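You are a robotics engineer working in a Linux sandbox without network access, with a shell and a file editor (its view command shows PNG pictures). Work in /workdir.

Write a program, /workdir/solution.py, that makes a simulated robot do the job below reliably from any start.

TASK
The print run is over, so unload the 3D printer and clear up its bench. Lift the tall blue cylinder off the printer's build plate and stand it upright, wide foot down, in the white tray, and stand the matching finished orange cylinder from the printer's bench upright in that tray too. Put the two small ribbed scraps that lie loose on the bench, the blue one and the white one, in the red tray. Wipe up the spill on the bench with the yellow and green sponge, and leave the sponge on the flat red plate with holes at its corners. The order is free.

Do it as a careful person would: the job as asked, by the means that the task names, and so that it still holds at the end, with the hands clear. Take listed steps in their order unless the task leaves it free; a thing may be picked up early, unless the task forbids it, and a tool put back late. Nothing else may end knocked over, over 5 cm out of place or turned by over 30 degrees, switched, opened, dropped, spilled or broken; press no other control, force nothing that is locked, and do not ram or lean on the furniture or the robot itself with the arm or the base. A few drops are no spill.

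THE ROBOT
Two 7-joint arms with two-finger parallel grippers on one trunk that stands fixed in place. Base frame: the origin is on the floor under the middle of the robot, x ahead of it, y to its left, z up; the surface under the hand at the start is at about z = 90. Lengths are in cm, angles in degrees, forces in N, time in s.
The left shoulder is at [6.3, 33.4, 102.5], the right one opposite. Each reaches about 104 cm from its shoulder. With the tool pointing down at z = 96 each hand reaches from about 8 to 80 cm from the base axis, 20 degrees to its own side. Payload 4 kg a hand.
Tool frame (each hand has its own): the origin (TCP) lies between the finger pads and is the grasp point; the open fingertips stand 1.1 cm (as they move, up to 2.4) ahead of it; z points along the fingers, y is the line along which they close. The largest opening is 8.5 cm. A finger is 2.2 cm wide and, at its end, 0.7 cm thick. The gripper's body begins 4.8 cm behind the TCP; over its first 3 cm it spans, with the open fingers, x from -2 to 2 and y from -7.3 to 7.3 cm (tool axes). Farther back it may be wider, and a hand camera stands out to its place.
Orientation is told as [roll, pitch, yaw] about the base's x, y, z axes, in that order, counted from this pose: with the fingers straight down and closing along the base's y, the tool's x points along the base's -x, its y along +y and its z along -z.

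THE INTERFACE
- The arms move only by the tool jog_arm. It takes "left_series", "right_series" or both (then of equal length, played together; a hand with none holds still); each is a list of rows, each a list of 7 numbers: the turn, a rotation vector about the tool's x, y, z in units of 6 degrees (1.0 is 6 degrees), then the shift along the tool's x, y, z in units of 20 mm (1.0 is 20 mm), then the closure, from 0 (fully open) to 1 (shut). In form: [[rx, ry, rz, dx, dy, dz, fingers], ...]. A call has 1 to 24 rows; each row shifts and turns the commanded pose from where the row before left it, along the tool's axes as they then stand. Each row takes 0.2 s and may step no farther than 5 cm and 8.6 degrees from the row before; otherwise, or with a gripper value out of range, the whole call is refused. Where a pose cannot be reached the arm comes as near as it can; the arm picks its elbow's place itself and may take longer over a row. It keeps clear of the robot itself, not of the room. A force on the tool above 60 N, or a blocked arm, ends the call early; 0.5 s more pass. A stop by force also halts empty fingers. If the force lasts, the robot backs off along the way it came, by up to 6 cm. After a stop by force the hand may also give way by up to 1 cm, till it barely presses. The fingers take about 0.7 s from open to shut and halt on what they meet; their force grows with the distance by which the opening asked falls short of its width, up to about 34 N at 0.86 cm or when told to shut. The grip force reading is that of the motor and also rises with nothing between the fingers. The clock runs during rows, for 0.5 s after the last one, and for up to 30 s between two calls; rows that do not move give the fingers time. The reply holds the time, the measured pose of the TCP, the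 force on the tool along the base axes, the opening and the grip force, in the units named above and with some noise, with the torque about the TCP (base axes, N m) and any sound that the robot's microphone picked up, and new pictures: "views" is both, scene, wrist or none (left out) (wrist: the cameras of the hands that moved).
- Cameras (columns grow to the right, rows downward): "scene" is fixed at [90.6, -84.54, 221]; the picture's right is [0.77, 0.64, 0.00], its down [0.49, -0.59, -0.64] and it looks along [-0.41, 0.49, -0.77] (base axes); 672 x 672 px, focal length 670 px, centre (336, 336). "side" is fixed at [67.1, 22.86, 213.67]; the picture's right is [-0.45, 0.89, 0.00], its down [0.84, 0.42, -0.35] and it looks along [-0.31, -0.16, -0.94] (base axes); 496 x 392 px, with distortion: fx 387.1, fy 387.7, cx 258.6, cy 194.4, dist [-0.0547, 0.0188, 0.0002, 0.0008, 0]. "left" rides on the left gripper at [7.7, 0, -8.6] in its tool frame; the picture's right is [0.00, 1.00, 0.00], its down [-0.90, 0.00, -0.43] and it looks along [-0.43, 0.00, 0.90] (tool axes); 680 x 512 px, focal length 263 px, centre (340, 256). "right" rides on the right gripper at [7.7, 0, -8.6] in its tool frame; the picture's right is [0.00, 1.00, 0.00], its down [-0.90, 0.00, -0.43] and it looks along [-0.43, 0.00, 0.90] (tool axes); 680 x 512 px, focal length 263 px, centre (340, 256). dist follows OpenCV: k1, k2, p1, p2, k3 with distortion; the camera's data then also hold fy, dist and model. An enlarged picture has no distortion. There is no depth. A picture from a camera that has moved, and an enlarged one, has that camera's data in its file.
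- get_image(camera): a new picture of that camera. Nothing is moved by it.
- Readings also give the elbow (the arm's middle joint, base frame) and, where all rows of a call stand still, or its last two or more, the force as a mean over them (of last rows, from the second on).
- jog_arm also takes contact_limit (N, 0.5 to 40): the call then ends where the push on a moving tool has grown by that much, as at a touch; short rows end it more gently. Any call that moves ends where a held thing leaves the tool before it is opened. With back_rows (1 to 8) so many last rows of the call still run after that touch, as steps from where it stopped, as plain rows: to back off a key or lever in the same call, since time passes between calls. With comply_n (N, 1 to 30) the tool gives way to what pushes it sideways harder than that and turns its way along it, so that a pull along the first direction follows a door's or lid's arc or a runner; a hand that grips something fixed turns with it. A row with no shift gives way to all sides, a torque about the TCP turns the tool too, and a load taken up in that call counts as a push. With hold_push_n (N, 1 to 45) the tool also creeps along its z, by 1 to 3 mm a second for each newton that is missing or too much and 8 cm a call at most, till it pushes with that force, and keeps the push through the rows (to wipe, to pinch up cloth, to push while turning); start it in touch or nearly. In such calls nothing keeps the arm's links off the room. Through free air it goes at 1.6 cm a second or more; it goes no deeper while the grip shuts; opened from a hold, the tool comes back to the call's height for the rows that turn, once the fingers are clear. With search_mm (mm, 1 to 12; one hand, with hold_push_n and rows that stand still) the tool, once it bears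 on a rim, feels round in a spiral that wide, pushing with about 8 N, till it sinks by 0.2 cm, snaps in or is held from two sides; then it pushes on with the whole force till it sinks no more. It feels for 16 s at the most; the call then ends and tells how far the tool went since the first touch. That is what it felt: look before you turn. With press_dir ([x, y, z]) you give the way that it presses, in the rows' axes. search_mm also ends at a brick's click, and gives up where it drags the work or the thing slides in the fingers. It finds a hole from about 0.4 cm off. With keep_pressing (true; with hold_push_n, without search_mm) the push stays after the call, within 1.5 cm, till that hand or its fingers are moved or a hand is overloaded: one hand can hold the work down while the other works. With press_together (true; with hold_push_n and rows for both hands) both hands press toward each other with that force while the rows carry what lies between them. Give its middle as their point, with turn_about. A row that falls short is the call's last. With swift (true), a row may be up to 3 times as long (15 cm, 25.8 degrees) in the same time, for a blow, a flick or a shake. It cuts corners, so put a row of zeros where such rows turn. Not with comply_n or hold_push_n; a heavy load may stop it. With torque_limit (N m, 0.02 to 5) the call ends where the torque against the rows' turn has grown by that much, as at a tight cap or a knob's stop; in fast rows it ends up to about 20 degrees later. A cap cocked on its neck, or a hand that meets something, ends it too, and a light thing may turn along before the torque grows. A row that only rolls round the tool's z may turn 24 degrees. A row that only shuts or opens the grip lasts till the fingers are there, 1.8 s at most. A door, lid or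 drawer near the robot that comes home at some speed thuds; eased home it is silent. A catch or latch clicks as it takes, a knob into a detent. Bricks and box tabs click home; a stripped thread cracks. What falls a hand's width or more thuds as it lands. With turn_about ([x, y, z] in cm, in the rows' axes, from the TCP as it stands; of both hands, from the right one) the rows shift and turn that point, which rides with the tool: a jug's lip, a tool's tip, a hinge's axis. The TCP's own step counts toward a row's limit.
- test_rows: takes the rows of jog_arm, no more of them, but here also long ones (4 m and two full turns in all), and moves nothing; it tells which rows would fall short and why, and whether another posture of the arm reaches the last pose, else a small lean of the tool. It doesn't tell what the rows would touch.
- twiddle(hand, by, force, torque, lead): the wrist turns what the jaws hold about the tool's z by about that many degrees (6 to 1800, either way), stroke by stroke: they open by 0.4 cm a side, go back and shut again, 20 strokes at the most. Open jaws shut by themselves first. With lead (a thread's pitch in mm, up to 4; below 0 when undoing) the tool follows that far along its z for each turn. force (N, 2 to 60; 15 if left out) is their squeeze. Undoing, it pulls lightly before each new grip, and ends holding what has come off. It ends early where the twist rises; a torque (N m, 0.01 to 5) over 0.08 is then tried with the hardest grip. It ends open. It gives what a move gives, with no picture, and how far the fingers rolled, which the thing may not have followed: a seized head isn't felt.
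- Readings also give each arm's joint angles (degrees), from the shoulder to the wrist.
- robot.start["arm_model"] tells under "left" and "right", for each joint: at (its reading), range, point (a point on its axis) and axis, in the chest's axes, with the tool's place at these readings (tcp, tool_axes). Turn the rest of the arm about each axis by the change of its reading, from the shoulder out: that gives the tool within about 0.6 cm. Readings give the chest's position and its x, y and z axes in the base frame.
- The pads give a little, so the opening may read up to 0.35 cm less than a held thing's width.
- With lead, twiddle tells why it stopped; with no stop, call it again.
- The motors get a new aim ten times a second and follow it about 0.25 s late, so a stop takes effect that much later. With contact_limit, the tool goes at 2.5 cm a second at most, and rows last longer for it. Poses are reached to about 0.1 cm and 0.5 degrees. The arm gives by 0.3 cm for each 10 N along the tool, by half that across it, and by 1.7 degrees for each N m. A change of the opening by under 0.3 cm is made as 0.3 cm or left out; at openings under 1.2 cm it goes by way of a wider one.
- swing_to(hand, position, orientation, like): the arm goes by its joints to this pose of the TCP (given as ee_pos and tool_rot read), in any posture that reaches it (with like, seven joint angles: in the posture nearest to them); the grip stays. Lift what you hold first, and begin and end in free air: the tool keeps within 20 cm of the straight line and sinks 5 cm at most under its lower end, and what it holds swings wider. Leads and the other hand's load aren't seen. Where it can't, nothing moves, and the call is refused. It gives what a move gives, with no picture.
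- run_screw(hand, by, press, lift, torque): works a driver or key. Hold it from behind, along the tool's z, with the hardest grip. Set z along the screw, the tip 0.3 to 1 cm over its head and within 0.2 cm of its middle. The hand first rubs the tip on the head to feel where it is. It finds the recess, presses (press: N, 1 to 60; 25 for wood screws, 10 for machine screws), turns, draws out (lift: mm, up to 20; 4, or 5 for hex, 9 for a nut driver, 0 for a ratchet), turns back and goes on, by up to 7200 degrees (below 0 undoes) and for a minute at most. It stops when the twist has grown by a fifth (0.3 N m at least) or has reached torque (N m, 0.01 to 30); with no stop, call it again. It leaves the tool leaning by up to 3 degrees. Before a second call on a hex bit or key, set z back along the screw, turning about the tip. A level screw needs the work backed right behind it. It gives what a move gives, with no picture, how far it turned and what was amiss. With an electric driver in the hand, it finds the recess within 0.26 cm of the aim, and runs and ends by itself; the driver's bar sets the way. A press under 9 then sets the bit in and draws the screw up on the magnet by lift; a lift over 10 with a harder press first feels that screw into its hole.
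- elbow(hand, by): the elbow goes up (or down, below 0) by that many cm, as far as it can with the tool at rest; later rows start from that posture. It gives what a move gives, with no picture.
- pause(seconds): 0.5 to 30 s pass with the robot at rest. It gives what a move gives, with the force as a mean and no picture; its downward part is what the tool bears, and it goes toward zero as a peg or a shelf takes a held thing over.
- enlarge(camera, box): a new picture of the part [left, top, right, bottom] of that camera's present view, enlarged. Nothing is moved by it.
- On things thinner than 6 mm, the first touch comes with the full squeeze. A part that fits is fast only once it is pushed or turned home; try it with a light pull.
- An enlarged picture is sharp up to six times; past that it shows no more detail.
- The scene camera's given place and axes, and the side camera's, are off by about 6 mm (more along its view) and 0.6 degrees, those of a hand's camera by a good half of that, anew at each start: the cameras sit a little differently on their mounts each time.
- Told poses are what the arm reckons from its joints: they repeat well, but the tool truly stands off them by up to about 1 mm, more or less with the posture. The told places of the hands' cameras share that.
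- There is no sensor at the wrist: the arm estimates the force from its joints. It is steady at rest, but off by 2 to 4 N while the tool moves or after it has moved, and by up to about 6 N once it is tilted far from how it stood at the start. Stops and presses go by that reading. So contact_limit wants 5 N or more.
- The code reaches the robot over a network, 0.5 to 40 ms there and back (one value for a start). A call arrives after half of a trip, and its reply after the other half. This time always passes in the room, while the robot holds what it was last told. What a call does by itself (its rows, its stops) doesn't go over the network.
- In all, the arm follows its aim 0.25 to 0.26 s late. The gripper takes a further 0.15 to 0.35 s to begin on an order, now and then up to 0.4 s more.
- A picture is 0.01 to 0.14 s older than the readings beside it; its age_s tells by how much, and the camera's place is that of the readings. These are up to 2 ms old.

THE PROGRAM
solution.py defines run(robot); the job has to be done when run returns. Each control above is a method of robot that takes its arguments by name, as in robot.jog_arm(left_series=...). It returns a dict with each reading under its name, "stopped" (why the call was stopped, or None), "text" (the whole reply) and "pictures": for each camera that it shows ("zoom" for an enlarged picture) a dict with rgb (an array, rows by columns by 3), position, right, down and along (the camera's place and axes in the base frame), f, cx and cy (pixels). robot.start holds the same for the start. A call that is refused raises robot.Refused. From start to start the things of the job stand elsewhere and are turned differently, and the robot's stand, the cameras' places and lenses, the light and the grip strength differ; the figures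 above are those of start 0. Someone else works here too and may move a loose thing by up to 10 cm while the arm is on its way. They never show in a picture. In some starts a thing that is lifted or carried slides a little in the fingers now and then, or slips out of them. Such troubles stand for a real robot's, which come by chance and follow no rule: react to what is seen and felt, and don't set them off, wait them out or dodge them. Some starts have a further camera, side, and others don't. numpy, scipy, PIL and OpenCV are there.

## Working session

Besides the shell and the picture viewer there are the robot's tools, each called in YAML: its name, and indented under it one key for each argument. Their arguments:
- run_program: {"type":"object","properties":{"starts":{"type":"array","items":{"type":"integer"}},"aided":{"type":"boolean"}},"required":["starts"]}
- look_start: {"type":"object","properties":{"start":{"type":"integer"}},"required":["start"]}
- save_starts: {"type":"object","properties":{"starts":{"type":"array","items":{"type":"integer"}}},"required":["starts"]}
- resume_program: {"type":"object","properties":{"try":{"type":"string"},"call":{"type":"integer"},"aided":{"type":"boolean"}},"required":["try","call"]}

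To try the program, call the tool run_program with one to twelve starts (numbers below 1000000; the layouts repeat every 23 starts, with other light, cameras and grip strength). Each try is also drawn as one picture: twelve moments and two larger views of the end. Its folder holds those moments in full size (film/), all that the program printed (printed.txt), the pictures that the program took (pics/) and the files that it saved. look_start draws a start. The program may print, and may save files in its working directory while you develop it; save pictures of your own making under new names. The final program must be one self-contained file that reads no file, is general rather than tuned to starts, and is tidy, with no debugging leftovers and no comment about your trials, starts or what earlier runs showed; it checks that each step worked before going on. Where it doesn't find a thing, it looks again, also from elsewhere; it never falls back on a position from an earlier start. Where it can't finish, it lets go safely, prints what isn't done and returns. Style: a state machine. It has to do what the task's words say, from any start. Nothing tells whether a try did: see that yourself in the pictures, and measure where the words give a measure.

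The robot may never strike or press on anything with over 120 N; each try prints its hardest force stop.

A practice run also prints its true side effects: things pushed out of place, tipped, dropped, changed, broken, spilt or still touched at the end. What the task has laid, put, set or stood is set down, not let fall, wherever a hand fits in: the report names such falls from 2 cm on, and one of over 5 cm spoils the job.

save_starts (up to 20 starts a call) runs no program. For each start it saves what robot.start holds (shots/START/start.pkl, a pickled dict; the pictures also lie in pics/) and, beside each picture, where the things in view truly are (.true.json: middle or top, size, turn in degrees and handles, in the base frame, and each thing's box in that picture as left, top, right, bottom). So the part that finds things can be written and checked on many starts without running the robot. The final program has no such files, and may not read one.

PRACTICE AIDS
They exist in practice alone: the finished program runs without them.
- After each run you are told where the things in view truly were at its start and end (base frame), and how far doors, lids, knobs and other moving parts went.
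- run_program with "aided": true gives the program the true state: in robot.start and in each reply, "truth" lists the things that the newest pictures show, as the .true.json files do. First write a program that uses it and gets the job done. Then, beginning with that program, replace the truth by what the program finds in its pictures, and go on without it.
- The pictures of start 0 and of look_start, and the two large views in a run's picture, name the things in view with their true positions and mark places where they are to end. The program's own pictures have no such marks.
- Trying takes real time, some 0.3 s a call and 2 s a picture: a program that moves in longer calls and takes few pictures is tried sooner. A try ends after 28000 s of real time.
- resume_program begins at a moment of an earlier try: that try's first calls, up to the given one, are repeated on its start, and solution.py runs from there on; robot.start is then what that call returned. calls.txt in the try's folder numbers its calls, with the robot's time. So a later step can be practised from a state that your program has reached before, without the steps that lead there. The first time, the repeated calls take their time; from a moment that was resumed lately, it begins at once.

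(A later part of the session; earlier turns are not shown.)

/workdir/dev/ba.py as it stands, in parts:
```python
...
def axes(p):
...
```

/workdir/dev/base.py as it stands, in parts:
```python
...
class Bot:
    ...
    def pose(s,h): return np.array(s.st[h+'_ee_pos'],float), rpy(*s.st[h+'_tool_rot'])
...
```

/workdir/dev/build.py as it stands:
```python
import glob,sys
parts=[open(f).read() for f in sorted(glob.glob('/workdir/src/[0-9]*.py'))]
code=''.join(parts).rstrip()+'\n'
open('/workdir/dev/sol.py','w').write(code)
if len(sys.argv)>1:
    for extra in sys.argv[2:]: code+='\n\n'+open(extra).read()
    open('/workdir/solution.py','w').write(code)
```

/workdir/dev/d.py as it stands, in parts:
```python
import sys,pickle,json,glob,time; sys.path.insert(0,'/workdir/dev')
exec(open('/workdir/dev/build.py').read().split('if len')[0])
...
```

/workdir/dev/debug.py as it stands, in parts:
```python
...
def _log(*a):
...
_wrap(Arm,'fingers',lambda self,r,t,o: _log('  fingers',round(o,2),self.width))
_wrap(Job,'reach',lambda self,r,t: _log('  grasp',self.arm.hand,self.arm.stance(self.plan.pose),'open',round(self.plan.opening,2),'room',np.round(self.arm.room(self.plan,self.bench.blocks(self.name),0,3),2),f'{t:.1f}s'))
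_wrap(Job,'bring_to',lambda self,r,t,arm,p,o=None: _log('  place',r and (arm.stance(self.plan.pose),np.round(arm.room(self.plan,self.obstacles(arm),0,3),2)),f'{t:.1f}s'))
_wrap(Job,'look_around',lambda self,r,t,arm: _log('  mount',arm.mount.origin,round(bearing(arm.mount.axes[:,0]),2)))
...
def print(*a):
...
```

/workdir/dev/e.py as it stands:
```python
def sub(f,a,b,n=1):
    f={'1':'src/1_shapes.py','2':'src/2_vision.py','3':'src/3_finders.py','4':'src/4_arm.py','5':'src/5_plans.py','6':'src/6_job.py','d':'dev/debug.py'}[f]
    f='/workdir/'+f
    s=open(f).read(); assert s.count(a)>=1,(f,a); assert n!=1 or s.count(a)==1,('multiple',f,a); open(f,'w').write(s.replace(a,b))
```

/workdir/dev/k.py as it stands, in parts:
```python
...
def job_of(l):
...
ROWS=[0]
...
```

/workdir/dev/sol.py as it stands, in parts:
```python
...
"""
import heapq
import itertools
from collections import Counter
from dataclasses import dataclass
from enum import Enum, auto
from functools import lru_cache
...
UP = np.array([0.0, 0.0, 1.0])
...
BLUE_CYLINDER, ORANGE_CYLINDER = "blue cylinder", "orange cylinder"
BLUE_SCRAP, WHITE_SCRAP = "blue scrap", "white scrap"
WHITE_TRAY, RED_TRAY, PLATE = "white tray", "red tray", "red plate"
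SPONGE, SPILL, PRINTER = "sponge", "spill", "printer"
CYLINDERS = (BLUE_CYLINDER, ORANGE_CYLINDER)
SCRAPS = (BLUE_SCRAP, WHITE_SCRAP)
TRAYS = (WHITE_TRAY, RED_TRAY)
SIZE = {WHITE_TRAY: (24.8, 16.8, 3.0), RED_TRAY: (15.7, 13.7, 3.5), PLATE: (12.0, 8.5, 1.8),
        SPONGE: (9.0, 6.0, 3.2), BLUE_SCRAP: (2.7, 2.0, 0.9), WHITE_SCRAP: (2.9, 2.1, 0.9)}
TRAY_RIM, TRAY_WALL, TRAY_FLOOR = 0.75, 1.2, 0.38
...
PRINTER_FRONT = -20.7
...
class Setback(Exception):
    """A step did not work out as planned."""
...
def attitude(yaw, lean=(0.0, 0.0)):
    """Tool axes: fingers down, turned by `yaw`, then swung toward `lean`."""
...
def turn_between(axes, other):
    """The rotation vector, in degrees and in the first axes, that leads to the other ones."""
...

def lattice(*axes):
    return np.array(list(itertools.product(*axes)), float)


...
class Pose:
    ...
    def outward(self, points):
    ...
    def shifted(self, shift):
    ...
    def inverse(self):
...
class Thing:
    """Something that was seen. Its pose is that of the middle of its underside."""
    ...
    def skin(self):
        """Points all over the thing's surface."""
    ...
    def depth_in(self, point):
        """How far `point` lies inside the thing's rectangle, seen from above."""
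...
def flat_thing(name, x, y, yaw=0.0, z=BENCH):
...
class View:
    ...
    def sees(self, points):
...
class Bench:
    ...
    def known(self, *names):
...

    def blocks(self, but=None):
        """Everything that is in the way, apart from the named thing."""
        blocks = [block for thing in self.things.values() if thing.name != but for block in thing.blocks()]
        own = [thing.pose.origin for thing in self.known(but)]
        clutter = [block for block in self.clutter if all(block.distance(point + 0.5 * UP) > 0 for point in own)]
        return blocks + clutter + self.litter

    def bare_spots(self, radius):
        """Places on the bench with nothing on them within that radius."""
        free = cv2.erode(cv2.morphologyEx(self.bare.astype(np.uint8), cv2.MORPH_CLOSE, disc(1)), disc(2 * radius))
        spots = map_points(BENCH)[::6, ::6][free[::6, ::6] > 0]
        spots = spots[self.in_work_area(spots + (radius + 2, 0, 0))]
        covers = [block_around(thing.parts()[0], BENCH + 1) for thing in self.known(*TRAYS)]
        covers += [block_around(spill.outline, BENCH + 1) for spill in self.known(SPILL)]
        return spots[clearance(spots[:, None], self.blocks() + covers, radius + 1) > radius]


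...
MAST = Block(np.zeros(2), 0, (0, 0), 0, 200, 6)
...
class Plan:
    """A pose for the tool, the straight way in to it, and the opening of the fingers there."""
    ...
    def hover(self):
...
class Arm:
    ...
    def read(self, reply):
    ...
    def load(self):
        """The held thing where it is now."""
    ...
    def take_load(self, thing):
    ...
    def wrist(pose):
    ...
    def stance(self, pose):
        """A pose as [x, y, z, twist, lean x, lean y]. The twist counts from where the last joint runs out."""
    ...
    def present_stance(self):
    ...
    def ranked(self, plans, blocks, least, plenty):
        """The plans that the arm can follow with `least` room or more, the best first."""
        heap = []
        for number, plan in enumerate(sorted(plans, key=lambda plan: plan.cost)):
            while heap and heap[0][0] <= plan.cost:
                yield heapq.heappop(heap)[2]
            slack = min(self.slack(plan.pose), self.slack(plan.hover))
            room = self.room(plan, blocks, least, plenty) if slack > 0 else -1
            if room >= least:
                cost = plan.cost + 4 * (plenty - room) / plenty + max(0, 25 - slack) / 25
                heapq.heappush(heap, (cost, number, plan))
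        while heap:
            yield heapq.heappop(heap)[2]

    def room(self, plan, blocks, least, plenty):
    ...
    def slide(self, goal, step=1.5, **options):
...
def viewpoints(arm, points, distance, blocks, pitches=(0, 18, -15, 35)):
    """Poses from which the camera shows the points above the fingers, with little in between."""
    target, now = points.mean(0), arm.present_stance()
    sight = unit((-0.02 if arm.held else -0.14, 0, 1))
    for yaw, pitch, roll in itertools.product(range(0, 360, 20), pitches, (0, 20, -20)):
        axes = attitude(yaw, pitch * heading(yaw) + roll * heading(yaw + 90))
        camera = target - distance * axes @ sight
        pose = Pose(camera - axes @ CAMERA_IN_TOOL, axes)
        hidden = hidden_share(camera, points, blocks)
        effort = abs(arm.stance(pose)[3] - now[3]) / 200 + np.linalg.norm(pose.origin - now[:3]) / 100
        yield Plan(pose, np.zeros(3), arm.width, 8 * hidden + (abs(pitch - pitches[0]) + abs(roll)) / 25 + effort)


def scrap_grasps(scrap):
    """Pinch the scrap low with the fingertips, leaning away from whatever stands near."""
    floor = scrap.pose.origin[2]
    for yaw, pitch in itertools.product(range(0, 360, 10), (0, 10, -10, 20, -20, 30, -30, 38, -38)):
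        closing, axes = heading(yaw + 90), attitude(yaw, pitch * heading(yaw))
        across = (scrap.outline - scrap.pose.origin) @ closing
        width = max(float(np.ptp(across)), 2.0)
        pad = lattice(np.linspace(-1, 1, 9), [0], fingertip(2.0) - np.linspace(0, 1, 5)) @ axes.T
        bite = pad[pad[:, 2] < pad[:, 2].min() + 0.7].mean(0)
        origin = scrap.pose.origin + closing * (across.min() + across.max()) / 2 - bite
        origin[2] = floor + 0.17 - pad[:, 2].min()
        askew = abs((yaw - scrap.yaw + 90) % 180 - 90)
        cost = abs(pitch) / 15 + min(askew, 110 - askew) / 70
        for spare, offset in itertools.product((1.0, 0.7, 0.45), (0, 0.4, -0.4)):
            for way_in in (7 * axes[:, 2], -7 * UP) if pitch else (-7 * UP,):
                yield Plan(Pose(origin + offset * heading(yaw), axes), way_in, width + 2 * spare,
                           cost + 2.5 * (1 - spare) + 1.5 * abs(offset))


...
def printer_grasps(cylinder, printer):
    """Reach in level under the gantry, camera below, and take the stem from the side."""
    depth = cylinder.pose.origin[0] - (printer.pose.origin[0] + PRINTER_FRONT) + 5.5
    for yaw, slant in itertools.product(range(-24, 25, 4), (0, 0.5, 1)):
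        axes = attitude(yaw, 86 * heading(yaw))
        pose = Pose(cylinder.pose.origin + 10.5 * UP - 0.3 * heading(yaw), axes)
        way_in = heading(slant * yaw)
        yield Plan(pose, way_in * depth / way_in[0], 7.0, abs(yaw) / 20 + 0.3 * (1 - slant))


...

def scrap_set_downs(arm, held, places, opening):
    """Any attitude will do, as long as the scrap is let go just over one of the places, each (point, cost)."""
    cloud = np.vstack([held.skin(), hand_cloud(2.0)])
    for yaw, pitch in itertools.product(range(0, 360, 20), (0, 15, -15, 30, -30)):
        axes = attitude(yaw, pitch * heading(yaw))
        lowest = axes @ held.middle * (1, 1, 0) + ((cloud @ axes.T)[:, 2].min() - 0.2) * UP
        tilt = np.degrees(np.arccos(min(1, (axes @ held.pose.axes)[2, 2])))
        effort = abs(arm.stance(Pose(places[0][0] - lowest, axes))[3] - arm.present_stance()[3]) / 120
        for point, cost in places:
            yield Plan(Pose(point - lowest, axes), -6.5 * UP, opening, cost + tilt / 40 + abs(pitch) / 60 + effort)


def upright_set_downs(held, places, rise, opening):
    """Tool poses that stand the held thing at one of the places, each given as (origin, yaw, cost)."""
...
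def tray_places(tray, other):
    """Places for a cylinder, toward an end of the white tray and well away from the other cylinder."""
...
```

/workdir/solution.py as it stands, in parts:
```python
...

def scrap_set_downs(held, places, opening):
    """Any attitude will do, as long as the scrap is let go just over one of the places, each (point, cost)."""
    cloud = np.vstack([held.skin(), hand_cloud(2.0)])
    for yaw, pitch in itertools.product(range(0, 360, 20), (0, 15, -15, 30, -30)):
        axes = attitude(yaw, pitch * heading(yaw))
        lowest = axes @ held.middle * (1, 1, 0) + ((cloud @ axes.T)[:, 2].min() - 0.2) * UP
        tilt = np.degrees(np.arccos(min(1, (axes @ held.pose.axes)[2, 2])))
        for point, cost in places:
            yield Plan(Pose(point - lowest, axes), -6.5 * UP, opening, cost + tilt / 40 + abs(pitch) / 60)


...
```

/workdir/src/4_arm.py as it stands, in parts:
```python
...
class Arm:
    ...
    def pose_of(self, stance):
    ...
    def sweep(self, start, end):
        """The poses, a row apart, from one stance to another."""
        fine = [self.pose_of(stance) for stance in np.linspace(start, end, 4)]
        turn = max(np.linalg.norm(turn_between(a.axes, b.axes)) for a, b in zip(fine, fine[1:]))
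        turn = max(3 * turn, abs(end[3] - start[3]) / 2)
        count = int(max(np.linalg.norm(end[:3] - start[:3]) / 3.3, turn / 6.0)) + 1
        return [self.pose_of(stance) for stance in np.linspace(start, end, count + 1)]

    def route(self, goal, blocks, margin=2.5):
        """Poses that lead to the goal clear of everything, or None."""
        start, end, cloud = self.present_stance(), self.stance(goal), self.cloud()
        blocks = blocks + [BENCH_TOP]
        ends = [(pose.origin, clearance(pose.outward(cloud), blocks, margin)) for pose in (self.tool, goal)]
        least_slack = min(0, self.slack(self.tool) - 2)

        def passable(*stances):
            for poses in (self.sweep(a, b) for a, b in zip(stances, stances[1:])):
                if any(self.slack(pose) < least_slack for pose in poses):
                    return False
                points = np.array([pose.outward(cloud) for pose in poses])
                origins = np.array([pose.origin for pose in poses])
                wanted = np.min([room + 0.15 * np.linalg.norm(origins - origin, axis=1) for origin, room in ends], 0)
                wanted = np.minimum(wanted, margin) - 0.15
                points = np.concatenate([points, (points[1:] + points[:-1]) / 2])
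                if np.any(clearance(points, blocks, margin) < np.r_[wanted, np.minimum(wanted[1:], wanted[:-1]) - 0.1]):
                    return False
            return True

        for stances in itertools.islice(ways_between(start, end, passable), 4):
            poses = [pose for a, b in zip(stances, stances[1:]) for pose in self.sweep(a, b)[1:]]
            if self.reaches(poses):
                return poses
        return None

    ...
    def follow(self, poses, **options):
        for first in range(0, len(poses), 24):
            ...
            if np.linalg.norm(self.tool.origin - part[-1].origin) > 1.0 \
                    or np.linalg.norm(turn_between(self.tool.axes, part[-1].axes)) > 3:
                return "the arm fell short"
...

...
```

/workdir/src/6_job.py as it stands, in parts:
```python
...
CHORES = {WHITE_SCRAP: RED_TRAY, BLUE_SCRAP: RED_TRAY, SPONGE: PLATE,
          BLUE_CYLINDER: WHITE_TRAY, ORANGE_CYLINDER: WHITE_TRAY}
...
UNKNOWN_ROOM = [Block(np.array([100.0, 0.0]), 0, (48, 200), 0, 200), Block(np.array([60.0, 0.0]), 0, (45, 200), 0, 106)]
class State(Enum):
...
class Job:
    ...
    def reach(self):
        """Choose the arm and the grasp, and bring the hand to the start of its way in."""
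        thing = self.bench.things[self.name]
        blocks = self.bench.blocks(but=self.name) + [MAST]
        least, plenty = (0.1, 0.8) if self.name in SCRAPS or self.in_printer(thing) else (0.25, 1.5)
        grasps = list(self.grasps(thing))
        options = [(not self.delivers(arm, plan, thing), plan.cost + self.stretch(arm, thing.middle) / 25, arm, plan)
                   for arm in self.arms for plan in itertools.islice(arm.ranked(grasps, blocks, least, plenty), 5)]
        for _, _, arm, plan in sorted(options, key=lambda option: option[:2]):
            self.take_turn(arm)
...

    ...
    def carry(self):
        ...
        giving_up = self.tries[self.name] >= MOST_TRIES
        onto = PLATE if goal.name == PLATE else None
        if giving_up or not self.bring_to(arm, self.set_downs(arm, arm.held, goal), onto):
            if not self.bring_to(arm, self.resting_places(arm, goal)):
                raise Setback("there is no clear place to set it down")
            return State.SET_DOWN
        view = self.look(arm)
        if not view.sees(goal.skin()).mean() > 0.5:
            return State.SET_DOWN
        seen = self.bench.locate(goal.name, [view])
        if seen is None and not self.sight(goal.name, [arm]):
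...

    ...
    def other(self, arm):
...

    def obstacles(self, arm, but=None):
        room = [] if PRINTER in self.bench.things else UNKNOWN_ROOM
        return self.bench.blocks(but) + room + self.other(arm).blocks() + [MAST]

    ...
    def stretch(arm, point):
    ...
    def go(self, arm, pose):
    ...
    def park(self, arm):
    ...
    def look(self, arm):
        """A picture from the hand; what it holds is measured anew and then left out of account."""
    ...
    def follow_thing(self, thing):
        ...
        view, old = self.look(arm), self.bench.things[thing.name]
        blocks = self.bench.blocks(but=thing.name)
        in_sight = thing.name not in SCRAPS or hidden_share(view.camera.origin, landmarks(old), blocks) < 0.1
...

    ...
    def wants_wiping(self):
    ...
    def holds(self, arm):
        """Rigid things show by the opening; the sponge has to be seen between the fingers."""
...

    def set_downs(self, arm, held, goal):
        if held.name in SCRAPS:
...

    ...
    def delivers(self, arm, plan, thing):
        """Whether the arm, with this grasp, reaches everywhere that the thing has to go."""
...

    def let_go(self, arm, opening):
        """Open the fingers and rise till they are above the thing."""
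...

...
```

```bash
cd /workdir && cat > /tmp/p.py <<'E'
import sys; sys.path.insert(0,'/workdir/dev')
from e import sub
sub('1','import heapq\n','import copy\nimport heapq\n')
sub('1','from dataclasses import dataclass\n','from dataclasses import dataclass, replace\n')
sub('4','''        heap = []
        for number, plan in enumerate(sorted(plans, key=lambda plan: plan.cost)):
            while heap and heap[0][0] <= plan.cost:
                yield heapq.heappop(heap)[2]
            slack = min(self.slack(plan.pose), self.slack(plan.hover))
            room = self.room(plan, blocks, least, plenty) if slack > 0 else -1
            if room >= least:
                cost = plan.cost + 4 * (plenty - room) / plenty + max(0, 25 - slack) / 25
                heapq.heappush(heap, (cost, number, plan))
        while heap:
            yield heapq.heappop(heap)[2]
''','''        heap = [(plan.cost, number, 0, plan) for number, plan in enumerate(plans)]
        heapq.heapify(heap)
        twist = self.stance(self.tool)[3]
        while heap:
            cost, number, checks, plan = heapq.heappop(heap)
            if checks == 0:
                slack = min(self.slack(plan.pose), self.slack(plan.hover))
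                if slack > 0:
                    cost += max(0, 25 - slack) / 25 + self.effort(self.stance(plan.hover)[3] - twist)
                    heapq.heappush(heap, (cost, number, 1, plan))
            elif checks == 1:
                room = self.room(plan, blocks, least, plenty)
                if room >= least:
                    heapq.heappush(heap, (cost + 4 * (plenty - room) / plenty, number, 2, plan))
            else:
                yield replace(plan, cost=cost)

    def effort(self, twist):
        """The cost of twisting the hand so far; a level hand would turn its load upside down by it."""
        if self.held is None:
            return abs(twist) / 300
        return abs(twist) / 120 + 20 * (abs(twist) > 130 and self.tool.axes[2, 2] > -0.5)

    def imagined(self, plan, thing):
        """This arm as it would be after taking the thing by that plan."""
        arm = copy.copy(self)
        arm.tool, arm.held, arm.width = plan.hover, Thing(thing.name, plan.pose.inverse() @ thing.pose), 3.0
        return arm
''')
sub('5','''    target, now = points.mean(0), arm.present_stance()
''','''    target = points.mean(0)
''')
sub('5','''        effort = abs(arm.stance(pose)[3] - now[3]) / 200 + np.linalg.norm(pose.origin - now[:3]) / 100
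        yield Plan(pose, np.zeros(3), arm.width, 8 * hidden + (abs(pitch - pitches[0]) + abs(roll)) / 25 + effort)''','''        way = np.linalg.norm(pose.origin - arm.tool.origin)
        yield Plan(pose, np.zeros(3), arm.width, 8 * hidden + (abs(pitch - pitches[0]) + abs(roll)) / 25 + way / 100)''')
sub('5','''    depth = cylinder.pose.origin[0] - (printer.pose.origin[0] + PRINTER_FRONT) + 5.5
    for yaw, slant in itertools.product(range(-24, 25, 4), (0, 0.5, 1)):''','''    for yaw, slant, inside in itertools.product(range(-24, 25, 2), (0, 0.5, 1), (-5.5, 0, 4, 8, 10)):
        depth = max(cylinder.pose.origin[0] - (printer.pose.origin[0] + PRINTER_FRONT + inside), 7)''')
sub('5','''7.0, abs(yaw) / 20 + 0.3 * (1 - slant))''','''7.0, abs(yaw) / 20 + 0.3 * (1 - slant) + (inside + 5.5) / 6)''')
sub('5','''def scrap_set_downs(arm, held, places, opening):''','''def scrap_set_downs(held, places, opening):''')
sub('5','''        effort = abs(arm.stance(Pose(places[0][0] - lowest, axes))[3] - arm.present_stance()[3]) / 120
''','')
sub('5',' + abs(pitch) / 60 + effort)',' + abs(pitch) / 60)')
s=open('/workdir/src/6_job.py').read()
a=s.index('    def set_downs(self'); b=s.index('    def let_go(')
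s=s[:a]+'''    def set_downs(self, arm):
        """Ways to put the held thing in its place."""
        held, goal = arm.held, self.bench.things[CHORES[self.name]]
        if held.name in SCRAPS:
            spots = lattice(np.arange(-3.6, 3.7, 1.2), np.arange(-2.4, 2.5, 1.2), [TRAY_FLOOR])
            places = [(goal.pose.outward(spot), 0.15 * np.linalg.norm(spot)) for spot in spots]
            return scrap_set_downs(held, places, min(arm.width, 3.2) + 1.2)
        if held.name == SPONGE:
            top = goal.pose.outward(SIZE[PLATE][2] * UP)
            places = [(top, goal.yaw + half_turn + askew, abs(askew) / 5)
                      for half_turn in (0, 180) for askew in (0, 10, -10, 20, -20)]
            return upright_set_downs(held, places, 4.0, 7.6)
        others = [thing for thing in self.bench.known(*CYLINDERS) if thing.name != held.name]
        return upright_set_downs(held, tray_places(goal, others), 5.0, 6.0)

    def resting_places(self, arm):
        """Ways to put the held thing on a bare part of the bench, where it can be grasped anew."""
        goal = self.bench.things[CHORES[self.name]]
        places = [(spot, 10 + (np.linalg.norm(spot - goal.middle) + np.linalg.norm(spot - arm.tool.origin)) / 40)
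                  for spot in self.bench.bare_spots(2.5 if self.name in SCRAPS else 5.5)]
        if self.name in SCRAPS:
            return scrap_set_downs(arm.held, sorted(places, key=lambda place: place[1])[:20], arm.width + 1.5)
        places = [(spot, yaw, cost) for spot, cost in places for yaw in range(0, 360, 12)]
        return upright_set_downs(arm.held, places, 5.0, 7.6 if self.name == SPONGE else 6.0)

    def ways_down(self, arm, only_resting=False):
        """The ways to put the held thing down, the best first."""
        plans = itertools.chain(self.resting_places(arm), () if only_resting else self.set_downs(arm))
        blocks = [block for block in self.bench.blocks(but=self.name) + [MAST]
                  if only_resting or self.name != SPONGE or block.name != PLATE]
        return arm.ranked(plans, blocks, *((0.15, 0.8) if self.name in SCRAPS else (0.7, 2.0)))

    def outlook(self, arm):
        """The cost of all that this arm still has to do with what it holds."""
        cost = min((plan.cost for plan in itertools.islice(self.ways_down(arm), 1)), default=50)
        if self.wants_wiping():
            places = [(self.bench.things[SPILL].middle, yaw, 0) for yaw in range(0, 360, 30)]
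            cost += 20 * all(arm.slack(plan.pose) < 12 for plan in upright_set_downs(arm.held, places, 0, 0))
        return cost

    def bring_to(self, arm, plans):
        for plan in itertools.islice(plans, 5):
            if self.go(arm, plan.hover):
                self.plan = plan
                return True
        return False

'''+s[b:]
open('/workdir/src/6_job.py','w').write(s)
sub('6','''        onto = PLATE if goal.name == PLATE else None
        if giving_up or not self.bring_to(arm, self.set_downs(arm, arm.held, goal), onto):
            if not self.bring_to(arm, self.resting_places(arm, goal)):
                raise Setback("there is no clear place to set it down")
            return State.SET_DOWN
        view = self.look(arm)
        if not view.sees(goal.skin()).mean() > 0.5:
            return State.SET_DOWN
''','''        if not any(self.bring_to(arm, self.ways_down(arm, only_resting)) for only_resting in (giving_up, True)):
            raise Setback("there is no clear place to set it down")
        view = self.look(arm)
        if goal.depth_in(arm.load().middle) < 0 or view.sees(goal.skin()).mean() < 0.5:
            return State.SET_DOWN
''')
sub('6','''        options = [(not self.delivers(arm, plan, thing), plan.cost + self.stretch(arm, thing.middle) / 25, arm, plan)
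                   for arm in self.arms for plan in itertools.islice(arm.ranked(grasps, blocks, least, plenty), 5)]
        for _, _, arm, plan in sorted(options, key=lambda option: option[:2]):''','''        options = []
        for arm in self.arms:
            for plan in distinct_plans(arm.ranked(grasps, blocks, least, plenty), 3):
                cost = plan.cost + self.outlook(arm.imagined(plan, thing)) + self.stretch(arm, thing.middle) / 25
                options.append((cost, arm, plan))
        for _, arm, plan in sorted(options, key=lambda option: option[0]):''')
sub('6','''    def obstacles(self, arm, but=None):
        room = [] if PRINTER in self.bench.things else UNKNOWN_ROOM
        return self.bench.blocks(but) + room''','''    def obstacles(self, arm):
        room = [] if PRINTER in self.bench.things else UNKNOWN_ROOM
        return self.bench.blocks() + room''')
sub('6','''        blocks = [block for block in self.bench.blocks(but=self.name) + [MAST]
                  if only_resting or self.name != SPONGE or block.name != PLATE]
''','''        blocks = self.bench.blocks(self.name, *[PLATE] * (self.name == SPONGE)) + [MAST]
''')
sub('6','self.bench.blocks(but=self.name)','self.bench.blocks(self.name)')
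sub('6','self.bench.blocks(but=thing.name)','self.bench.blocks(thing.name)')
sub('3','''    def blocks(self, but=None):
        """Everything that is in the way, apart from the named thing."""
        blocks = [block for thing in self.things.values() if thing.name != but for block in thing.blocks()]
        own = [thing.pose.origin for thing in self.known(but)]''','''    def blocks(self, *but):
        """Everything that is in the way, apart from the named things."""
        blocks = [block for thing in self.things.values() if thing.name not in but for block in thing.blocks()]
        own = [thing.pose.origin for thing in self.known(*but)]''')
sub('3','''for thing in self.known(*TRAYS)]
        covers +=''','''for thing in self.known(*TRAYS, PLATE)]
        covers +=''')
sub('5','''def scrap_grasps(scrap):''','''def distinct_plans(plans, count):
    """The first few plans that differ from each other in the tool's attitude."""
    kept = []
    for plan in itertools.islice(plans, 40):
        if all(np.linalg.norm(turn_between(plan.pose.axes, other.pose.axes)) > 12 for other in kept):
            kept.append(plan)
        if len(kept) == count:
            break
    return kept


def scrap_grasps(scrap):''')
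sub('d',"lambda self,r,t,arm,p,o=None: _log('  place',r and (arm.stance(self.plan.pose),np.round(arm.room(self.plan,self.obstacles(arm),0,3),2))","lambda self,r,t,arm,p: _log('  place',r and (arm.stance(self.plan.pose).round(1).tolist(),round(float(arm.room(self.plan,self.bench.blocks(PLATE),0,3)),2),round(float(self.plan.cost),1))")
E
python3 /tmp/p.py && cat > dev/t3.py <<'E'
from k import *
for l in map(int,sys.argv[1:]) if sys.argv[1:] else range(23):
    j=job_of(l); j.name=BLUE_CYLINDER; t=time.time(); ROWS[0]=0
    T=j.bench.things; T[SPONGE]=flat_thing(SPONGE,*T[PLATE].pose.origin[:2],T[PLATE].yaw,91.8); del T[BLUE_SCRAP],T[WHITE_SCRAP]
    j.reach(); a=j.arm; g=a.stance(j.plan.pose).round()[3:]; w=j.plan.way_in.round(); a.slide(j.plan.pose); a.width=3.0; a.take_load(j.bench.things.pop(j.name)); a.slide(j.plan.hover.shifted(.8*UP))
    r0=ROWS[0]; t1=time.time(); goal=j.bench.things[WHITE_TRAY]
    ok=j.bring_to(a,j.ways_down(a))
    r1=ROWS[0]; t2=time.time()
    a.slide(j.plan.pose); rm=a.room(j.plan,j.bench.blocks(),0,4); j.let_go(a,6); st=a.present_stance().round()
    try: j.park(a); p='parked'
    except Setback: p='STUCK'
    print(l,a.hand,g,w[0],ok,round(j.plan.cost,1),st,'wrist',a.wrist(j.plan.pose).round(),'slack',round(a.slack(j.plan.pose)),'room',round(float(rm),1),p,r0,r1-r0,ROWS[0]-r1,f'{t1-t:.1f} {t2-t1:.1f} {time.time()-t2:.1f}')
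E
python3 dev/t3.py
```

```text
Traceback (most recent call last):
  File "/workdir/dev/t3.py", line 5, in <module>
    j.reach(); a=j.arm; g=a.stance(j.plan.pose).round()[3:]; w=j.plan.way_in.round(); a.slide(j.plan.pose); a.width=3.0; a.take_load(j.bench.things.pop(j.name)); a.slide(j.plan.hover.shifted(.8*UP))
    ~~~~~~~^^
  File "/workdir/dev/sol.py", line 1418, in reach
    if self.go(arm, plan.hover):
       ~~~~~~~^^^^^^^^^^^^^^^^^
  File "/workdir/dev/sol.py", line 1574, in go
    arm.move(poses)
    ~~~~~~~~^^^^^^^
  File "/workdir/dev/k.py", line 34, in _move
    assert t<8.5 and d<4.9,(t,d)
           ^^^^^^^^^^^^^^^
AssertionError: (np.float64(8.570683815478153), np.float64(1.2028357480592877))
```

```bash
cd /workdir && cat > /tmp/p.py <<'E'
import sys; sys.path.insert(0,'/workdir/dev')
from e import sub
s=open('/workdir/src/4_arm.py').read()
a=s.index('        fine = [self.pose_of'); b=s.index('    def route(')
s=s[:a]+'''        count = int(max(np.linalg.norm(end[:3] - start[:3]) / 3.3, np.abs(end - start)[3:].max() / 7)) + 1
        while True:
            poses = [self.pose_of(stance) for stance in np.linspace(start, end, count + 1)]
            turn = max(angle_between(a.axes, b.axes) for a, b in zip(poses, poses[1:]))
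            if turn < 7.5 or count > 150:
                return poses
            count = int(count * turn / 7) + 1

'''+s[b:]
open('/workdir/src/4_arm.py','w').write(s)
sub('1','''def lattice(''','''def angle_between(axes, other):
    return float(np.degrees(np.arccos(np.clip((np.sum(axes * other) - 1) / 2, -1, 1))))


def lattice(''')
sub('4','np.linalg.norm(turn_between(self.tool.axes, part[-1].axes))','angle_between(self.tool.axes, part[-1].axes)')
sub('5','np.linalg.norm(turn_between(plan.pose.axes, other.pose.axes))','angle_between(plan.pose.axes, other.pose.axes)')
E
python3 /tmp/p.py; python3 dev/t3.py
```

```text
0 right [302.  84. -18.] 26.0 True 2.1 [ 27. -24. 107. 146. -43.  74.] wrist [ 42. -51. 103.] slack 26 room 1.9 parked 114 59 27 1.6 1.1 0.1
1 right [322.  86.   0.] 26.0 True 1.4 [ 29. -12. 107. 224.  58. -64.] wrist [  8.  11. 103.] slack 6 room 2.4 parked 105 16 52 1.8 0.5 0.4
2 left [29. 86.  0.] 26.0 True 2.6 [ 37. -21. 107.  57.  76. -40.] wrist [ 10.  -7. 103.] slack 17 room 0.9 parked 78 14 61 2.0 0.6 0.1
3 right [318.  86.   0.] 26.0 True 4.4 [ 29. -21. 107. 213.  18. -84.] wrist [ 23.   9. 103.] slack 12 room 0.9 parked 107 16 50 1.9 0.5 0.0
4 left [22. 86.  0.] 26.0 True 0.6 [ 41. -11. 107.  87.  86.   3.] wrist [ 10. -12. 103.] slack 19 room 2.2 parked 72 14 63 1.1 0.4 0.1
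5 left [29. 86.  0.] 26.0 True 2.3 [ 41. -12. 107. 106.  80.  32.] wrist [ 12. -23. 103.] slack 31 room 1.1 parked 78 8 63 2.0 0.5 0.1
6 left [27. 86.  3.] 26.0 True 2.9 [ 39.  -7. 107. 110.  79.  35.] wrist [ 10. -20. 103.] slack 20 room 0.9 parked 76 11 64 1.5 0.6 0.1
7 right [318.  86.   0.] 26.0 True 1.4 [ 39. -13. 107. 231.  46. -73.] wrist [ 23.  13. 103.] slack 18 room 2.1 parked 107 18 56 2.0 0.6 0.0
8 left [32. 86.  0.] 26.0 True 2.8 [ 33. -18. 107.  29.  58. -64.] wrist [ 13.   5. 103.] slack 15 room 1.1 parked 85 13 60 1.4 0.4 0.3
9 right [322.  86.   0.] 26.0 True 3.4 [ 34. -19. 107. 227.  46. -73.] wrist [ 17.   7. 103.] slack 28 room 0.9 parked 105 15 58 2.4 0.5 0.0
10 left [37. 86.  0.] 26.0 True 2.1 [ 42. -21. 107.  64.  82. -27.] wrist [ 13. -12. 103.] slack 35 room 1.0 parked 87 12 59 2.1 0.5 0.1
11 right [315.  86.   0.] 26.0 True 1.6 [ 31.  -7. 107. 226.  58. -64.] wrist [ 10.  16. 103.] slack 14 room 2.4 parked 114 16 52 1.5 0.5 0.4
12 left [29. 86.  0.] 26.0 True 1.6 [ 38. -19. 107.  81.  85. -12.] wrist [  7. -15. 103.] slack 1 room 2.0 parked 78 14 51 2.1 0.5 0.6
13 left [29. 86.  0.] 26.0 True 1.2 [ 39. -16. 107.  80.  85. -12.] wrist [  8. -12. 103.] slack 7 room 2.3 parked 78 11 65 2.1 0.6 0.1
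14 right [312.  86.   0.] 26.0 True 3.9 [ 26. -13. 107. 217.  46. -73.] wrist [ 10.  13. 103.] slack 11 room 0.9 parked 116 19 55 1.6 0.5 0.7
15 left [22. 86.  0.] 26.0 True 1.9 [ 44. -14. 107.  44.  76. -40.] wrist [ 17.   1. 103.] slack 33 room 1.1 parked 72 14 70 1.0 0.5 0.1
16 left [27. 86.  0.] 26.0 True 3.8 [ 33. -22. 107.  13.  46. -73.] wrist [ 17.   4. 103.] slack 1 room 0.9 parked 74 17 67 1.9 0.4 0.2
17 left [22. 86.  3.] 26.0 True 2.2 [ 33. -10. 107. 123.  71.  48.] wrist [  8. -27. 103.] slack 3 room 1.8 parked 80 12 67 1.1 0.4 0.2
18 right [315.  86.   0.] 26.0 True 3.6 [ 26. -15. 107. 217.  46. -73.] wrist [ 10.  11. 103.] slack 17 room 1.1 parked 114 17 56 1.3 0.4 0.8
19 right [341.  83. -21.] 17.0 True 1.0 [ 31. -59. 107. 244. -32. -80.] wrist [ 43. -31. 103.] slack 44 room 2.2 parked 82 21 28 1.4 0.5 0.0
20 left [30. 86.  3.] 26.0 True 2.6 [ 40.  -9. 107. 108.  79.  35.] wrist [ 12. -22. 103.] slack 28 room 0.9 parked 88 8 63 1.5 0.4 0.1
21 left [27. 86.  0.] 26.0 True 2.2 [ 44. -14. 107.  85.  86.   3.] wrist [ 13. -15. 103.] slack 34 room 1.1 parked 74 12 61 2.1 0.5 0.1
22 left [32. 86.  0.] 26.0 True 2.1 [ 40. -14. 107.  65.  82. -27.] wrist [ 11.  -4. 103.] slack 22 room 1.1 parked 85 10 60 1.4 0.5 0.1
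```

```bash
cd /workdir && sed -i 's/(abs(twist) > 130 and/(abs(twist) > 100 and/' src/4_arm.py && python3 dev/t3.py 0 1 3 7 14 18 19 && python3 dev/build.py x dev/debug.py; cat > dev/s.py <<'E'
"""short digest of run logs"""
import sys,glob,re
for d in sorted(glob.glob(f'/workdir/runs/{sys.argv[1]}*')):
    L=open(d+'/log.txt').read().split('\n'); st=''
    print('#',d.split('/')[-1],[l for l in L if l.startswith('==')][-1][-20:],'looks',sum(l.startswith(' look') for l in L))
    seen=set()
    for l in L:
        if l.startswith('=='): st=l[3:].split(' cpu')[0]
        if re.search(r'SETBACK|MOVED|test:|route .*None|clean False|place False|find .* None',l) and not ('SURVEY' in st and 'blue cyl' in l):
            k=re.sub(r'[-\d.]+','',st+l)
            if k not in seen: print('  ',st,'|',l.strip()[:int(sys.argv[2]) if sys.argv[2:] else 110])
            seen.add(k)
E
```

```text
0 right [318.  86.   0.] 26.0 True 3.3 [ 26. -23. 107. 214.  32. -80.] wrist [ 15.   6. 103.] slack 25 room 0.9 parked 112 14 58 1.6 0.5 0.0
1 right [322.  86.   0.] 26.0 True 1.4 [ 29. -12. 107. 224.  58. -64.] wrist [  8.  11. 103.] slack 6 room 2.4 parked 105 16 52 1.9 0.5 0.4
3 right [318.  86.   0.] 26.0 True 4.4 [ 29. -21. 107. 213.  18. -84.] wrist [ 23.   9. 103.] slack 12 room 0.9 parked 107 16 50 2.0 0.5 0.0
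7 right [318.  86.   0.] 26.0 True 1.4 [ 39. -13. 107. 231.  46. -73.] wrist [ 23.  13. 103.] slack 18 room 2.1 parked 107 18 56 2.0 0.6 0.0
14 right [312.  86.   0.] 26.0 True 3.9 [ 26. -13. 107. 217.  46. -73.] wrist [ 10.  13. 103.] slack 11 room 0.9 parked 116 19 55 1.7 0.5 0.7
18 right [315.  86.   0.] 26.0 True 3.6 [ 26. -15. 107. 217.  46. -73.] wrist [ 10.  11. 103.] slack 17 room 1.1 parked 114 17 56 1.3 0.5 0.8
19 right [341.  83. -21.] 17.0 True 1.0 [ 31. -59. 107. 244. -32. -80.] wrist [ 43. -31. 103.] slack 44 room 2.2 parked 82 21 28 1.4 0.6 0.0
```

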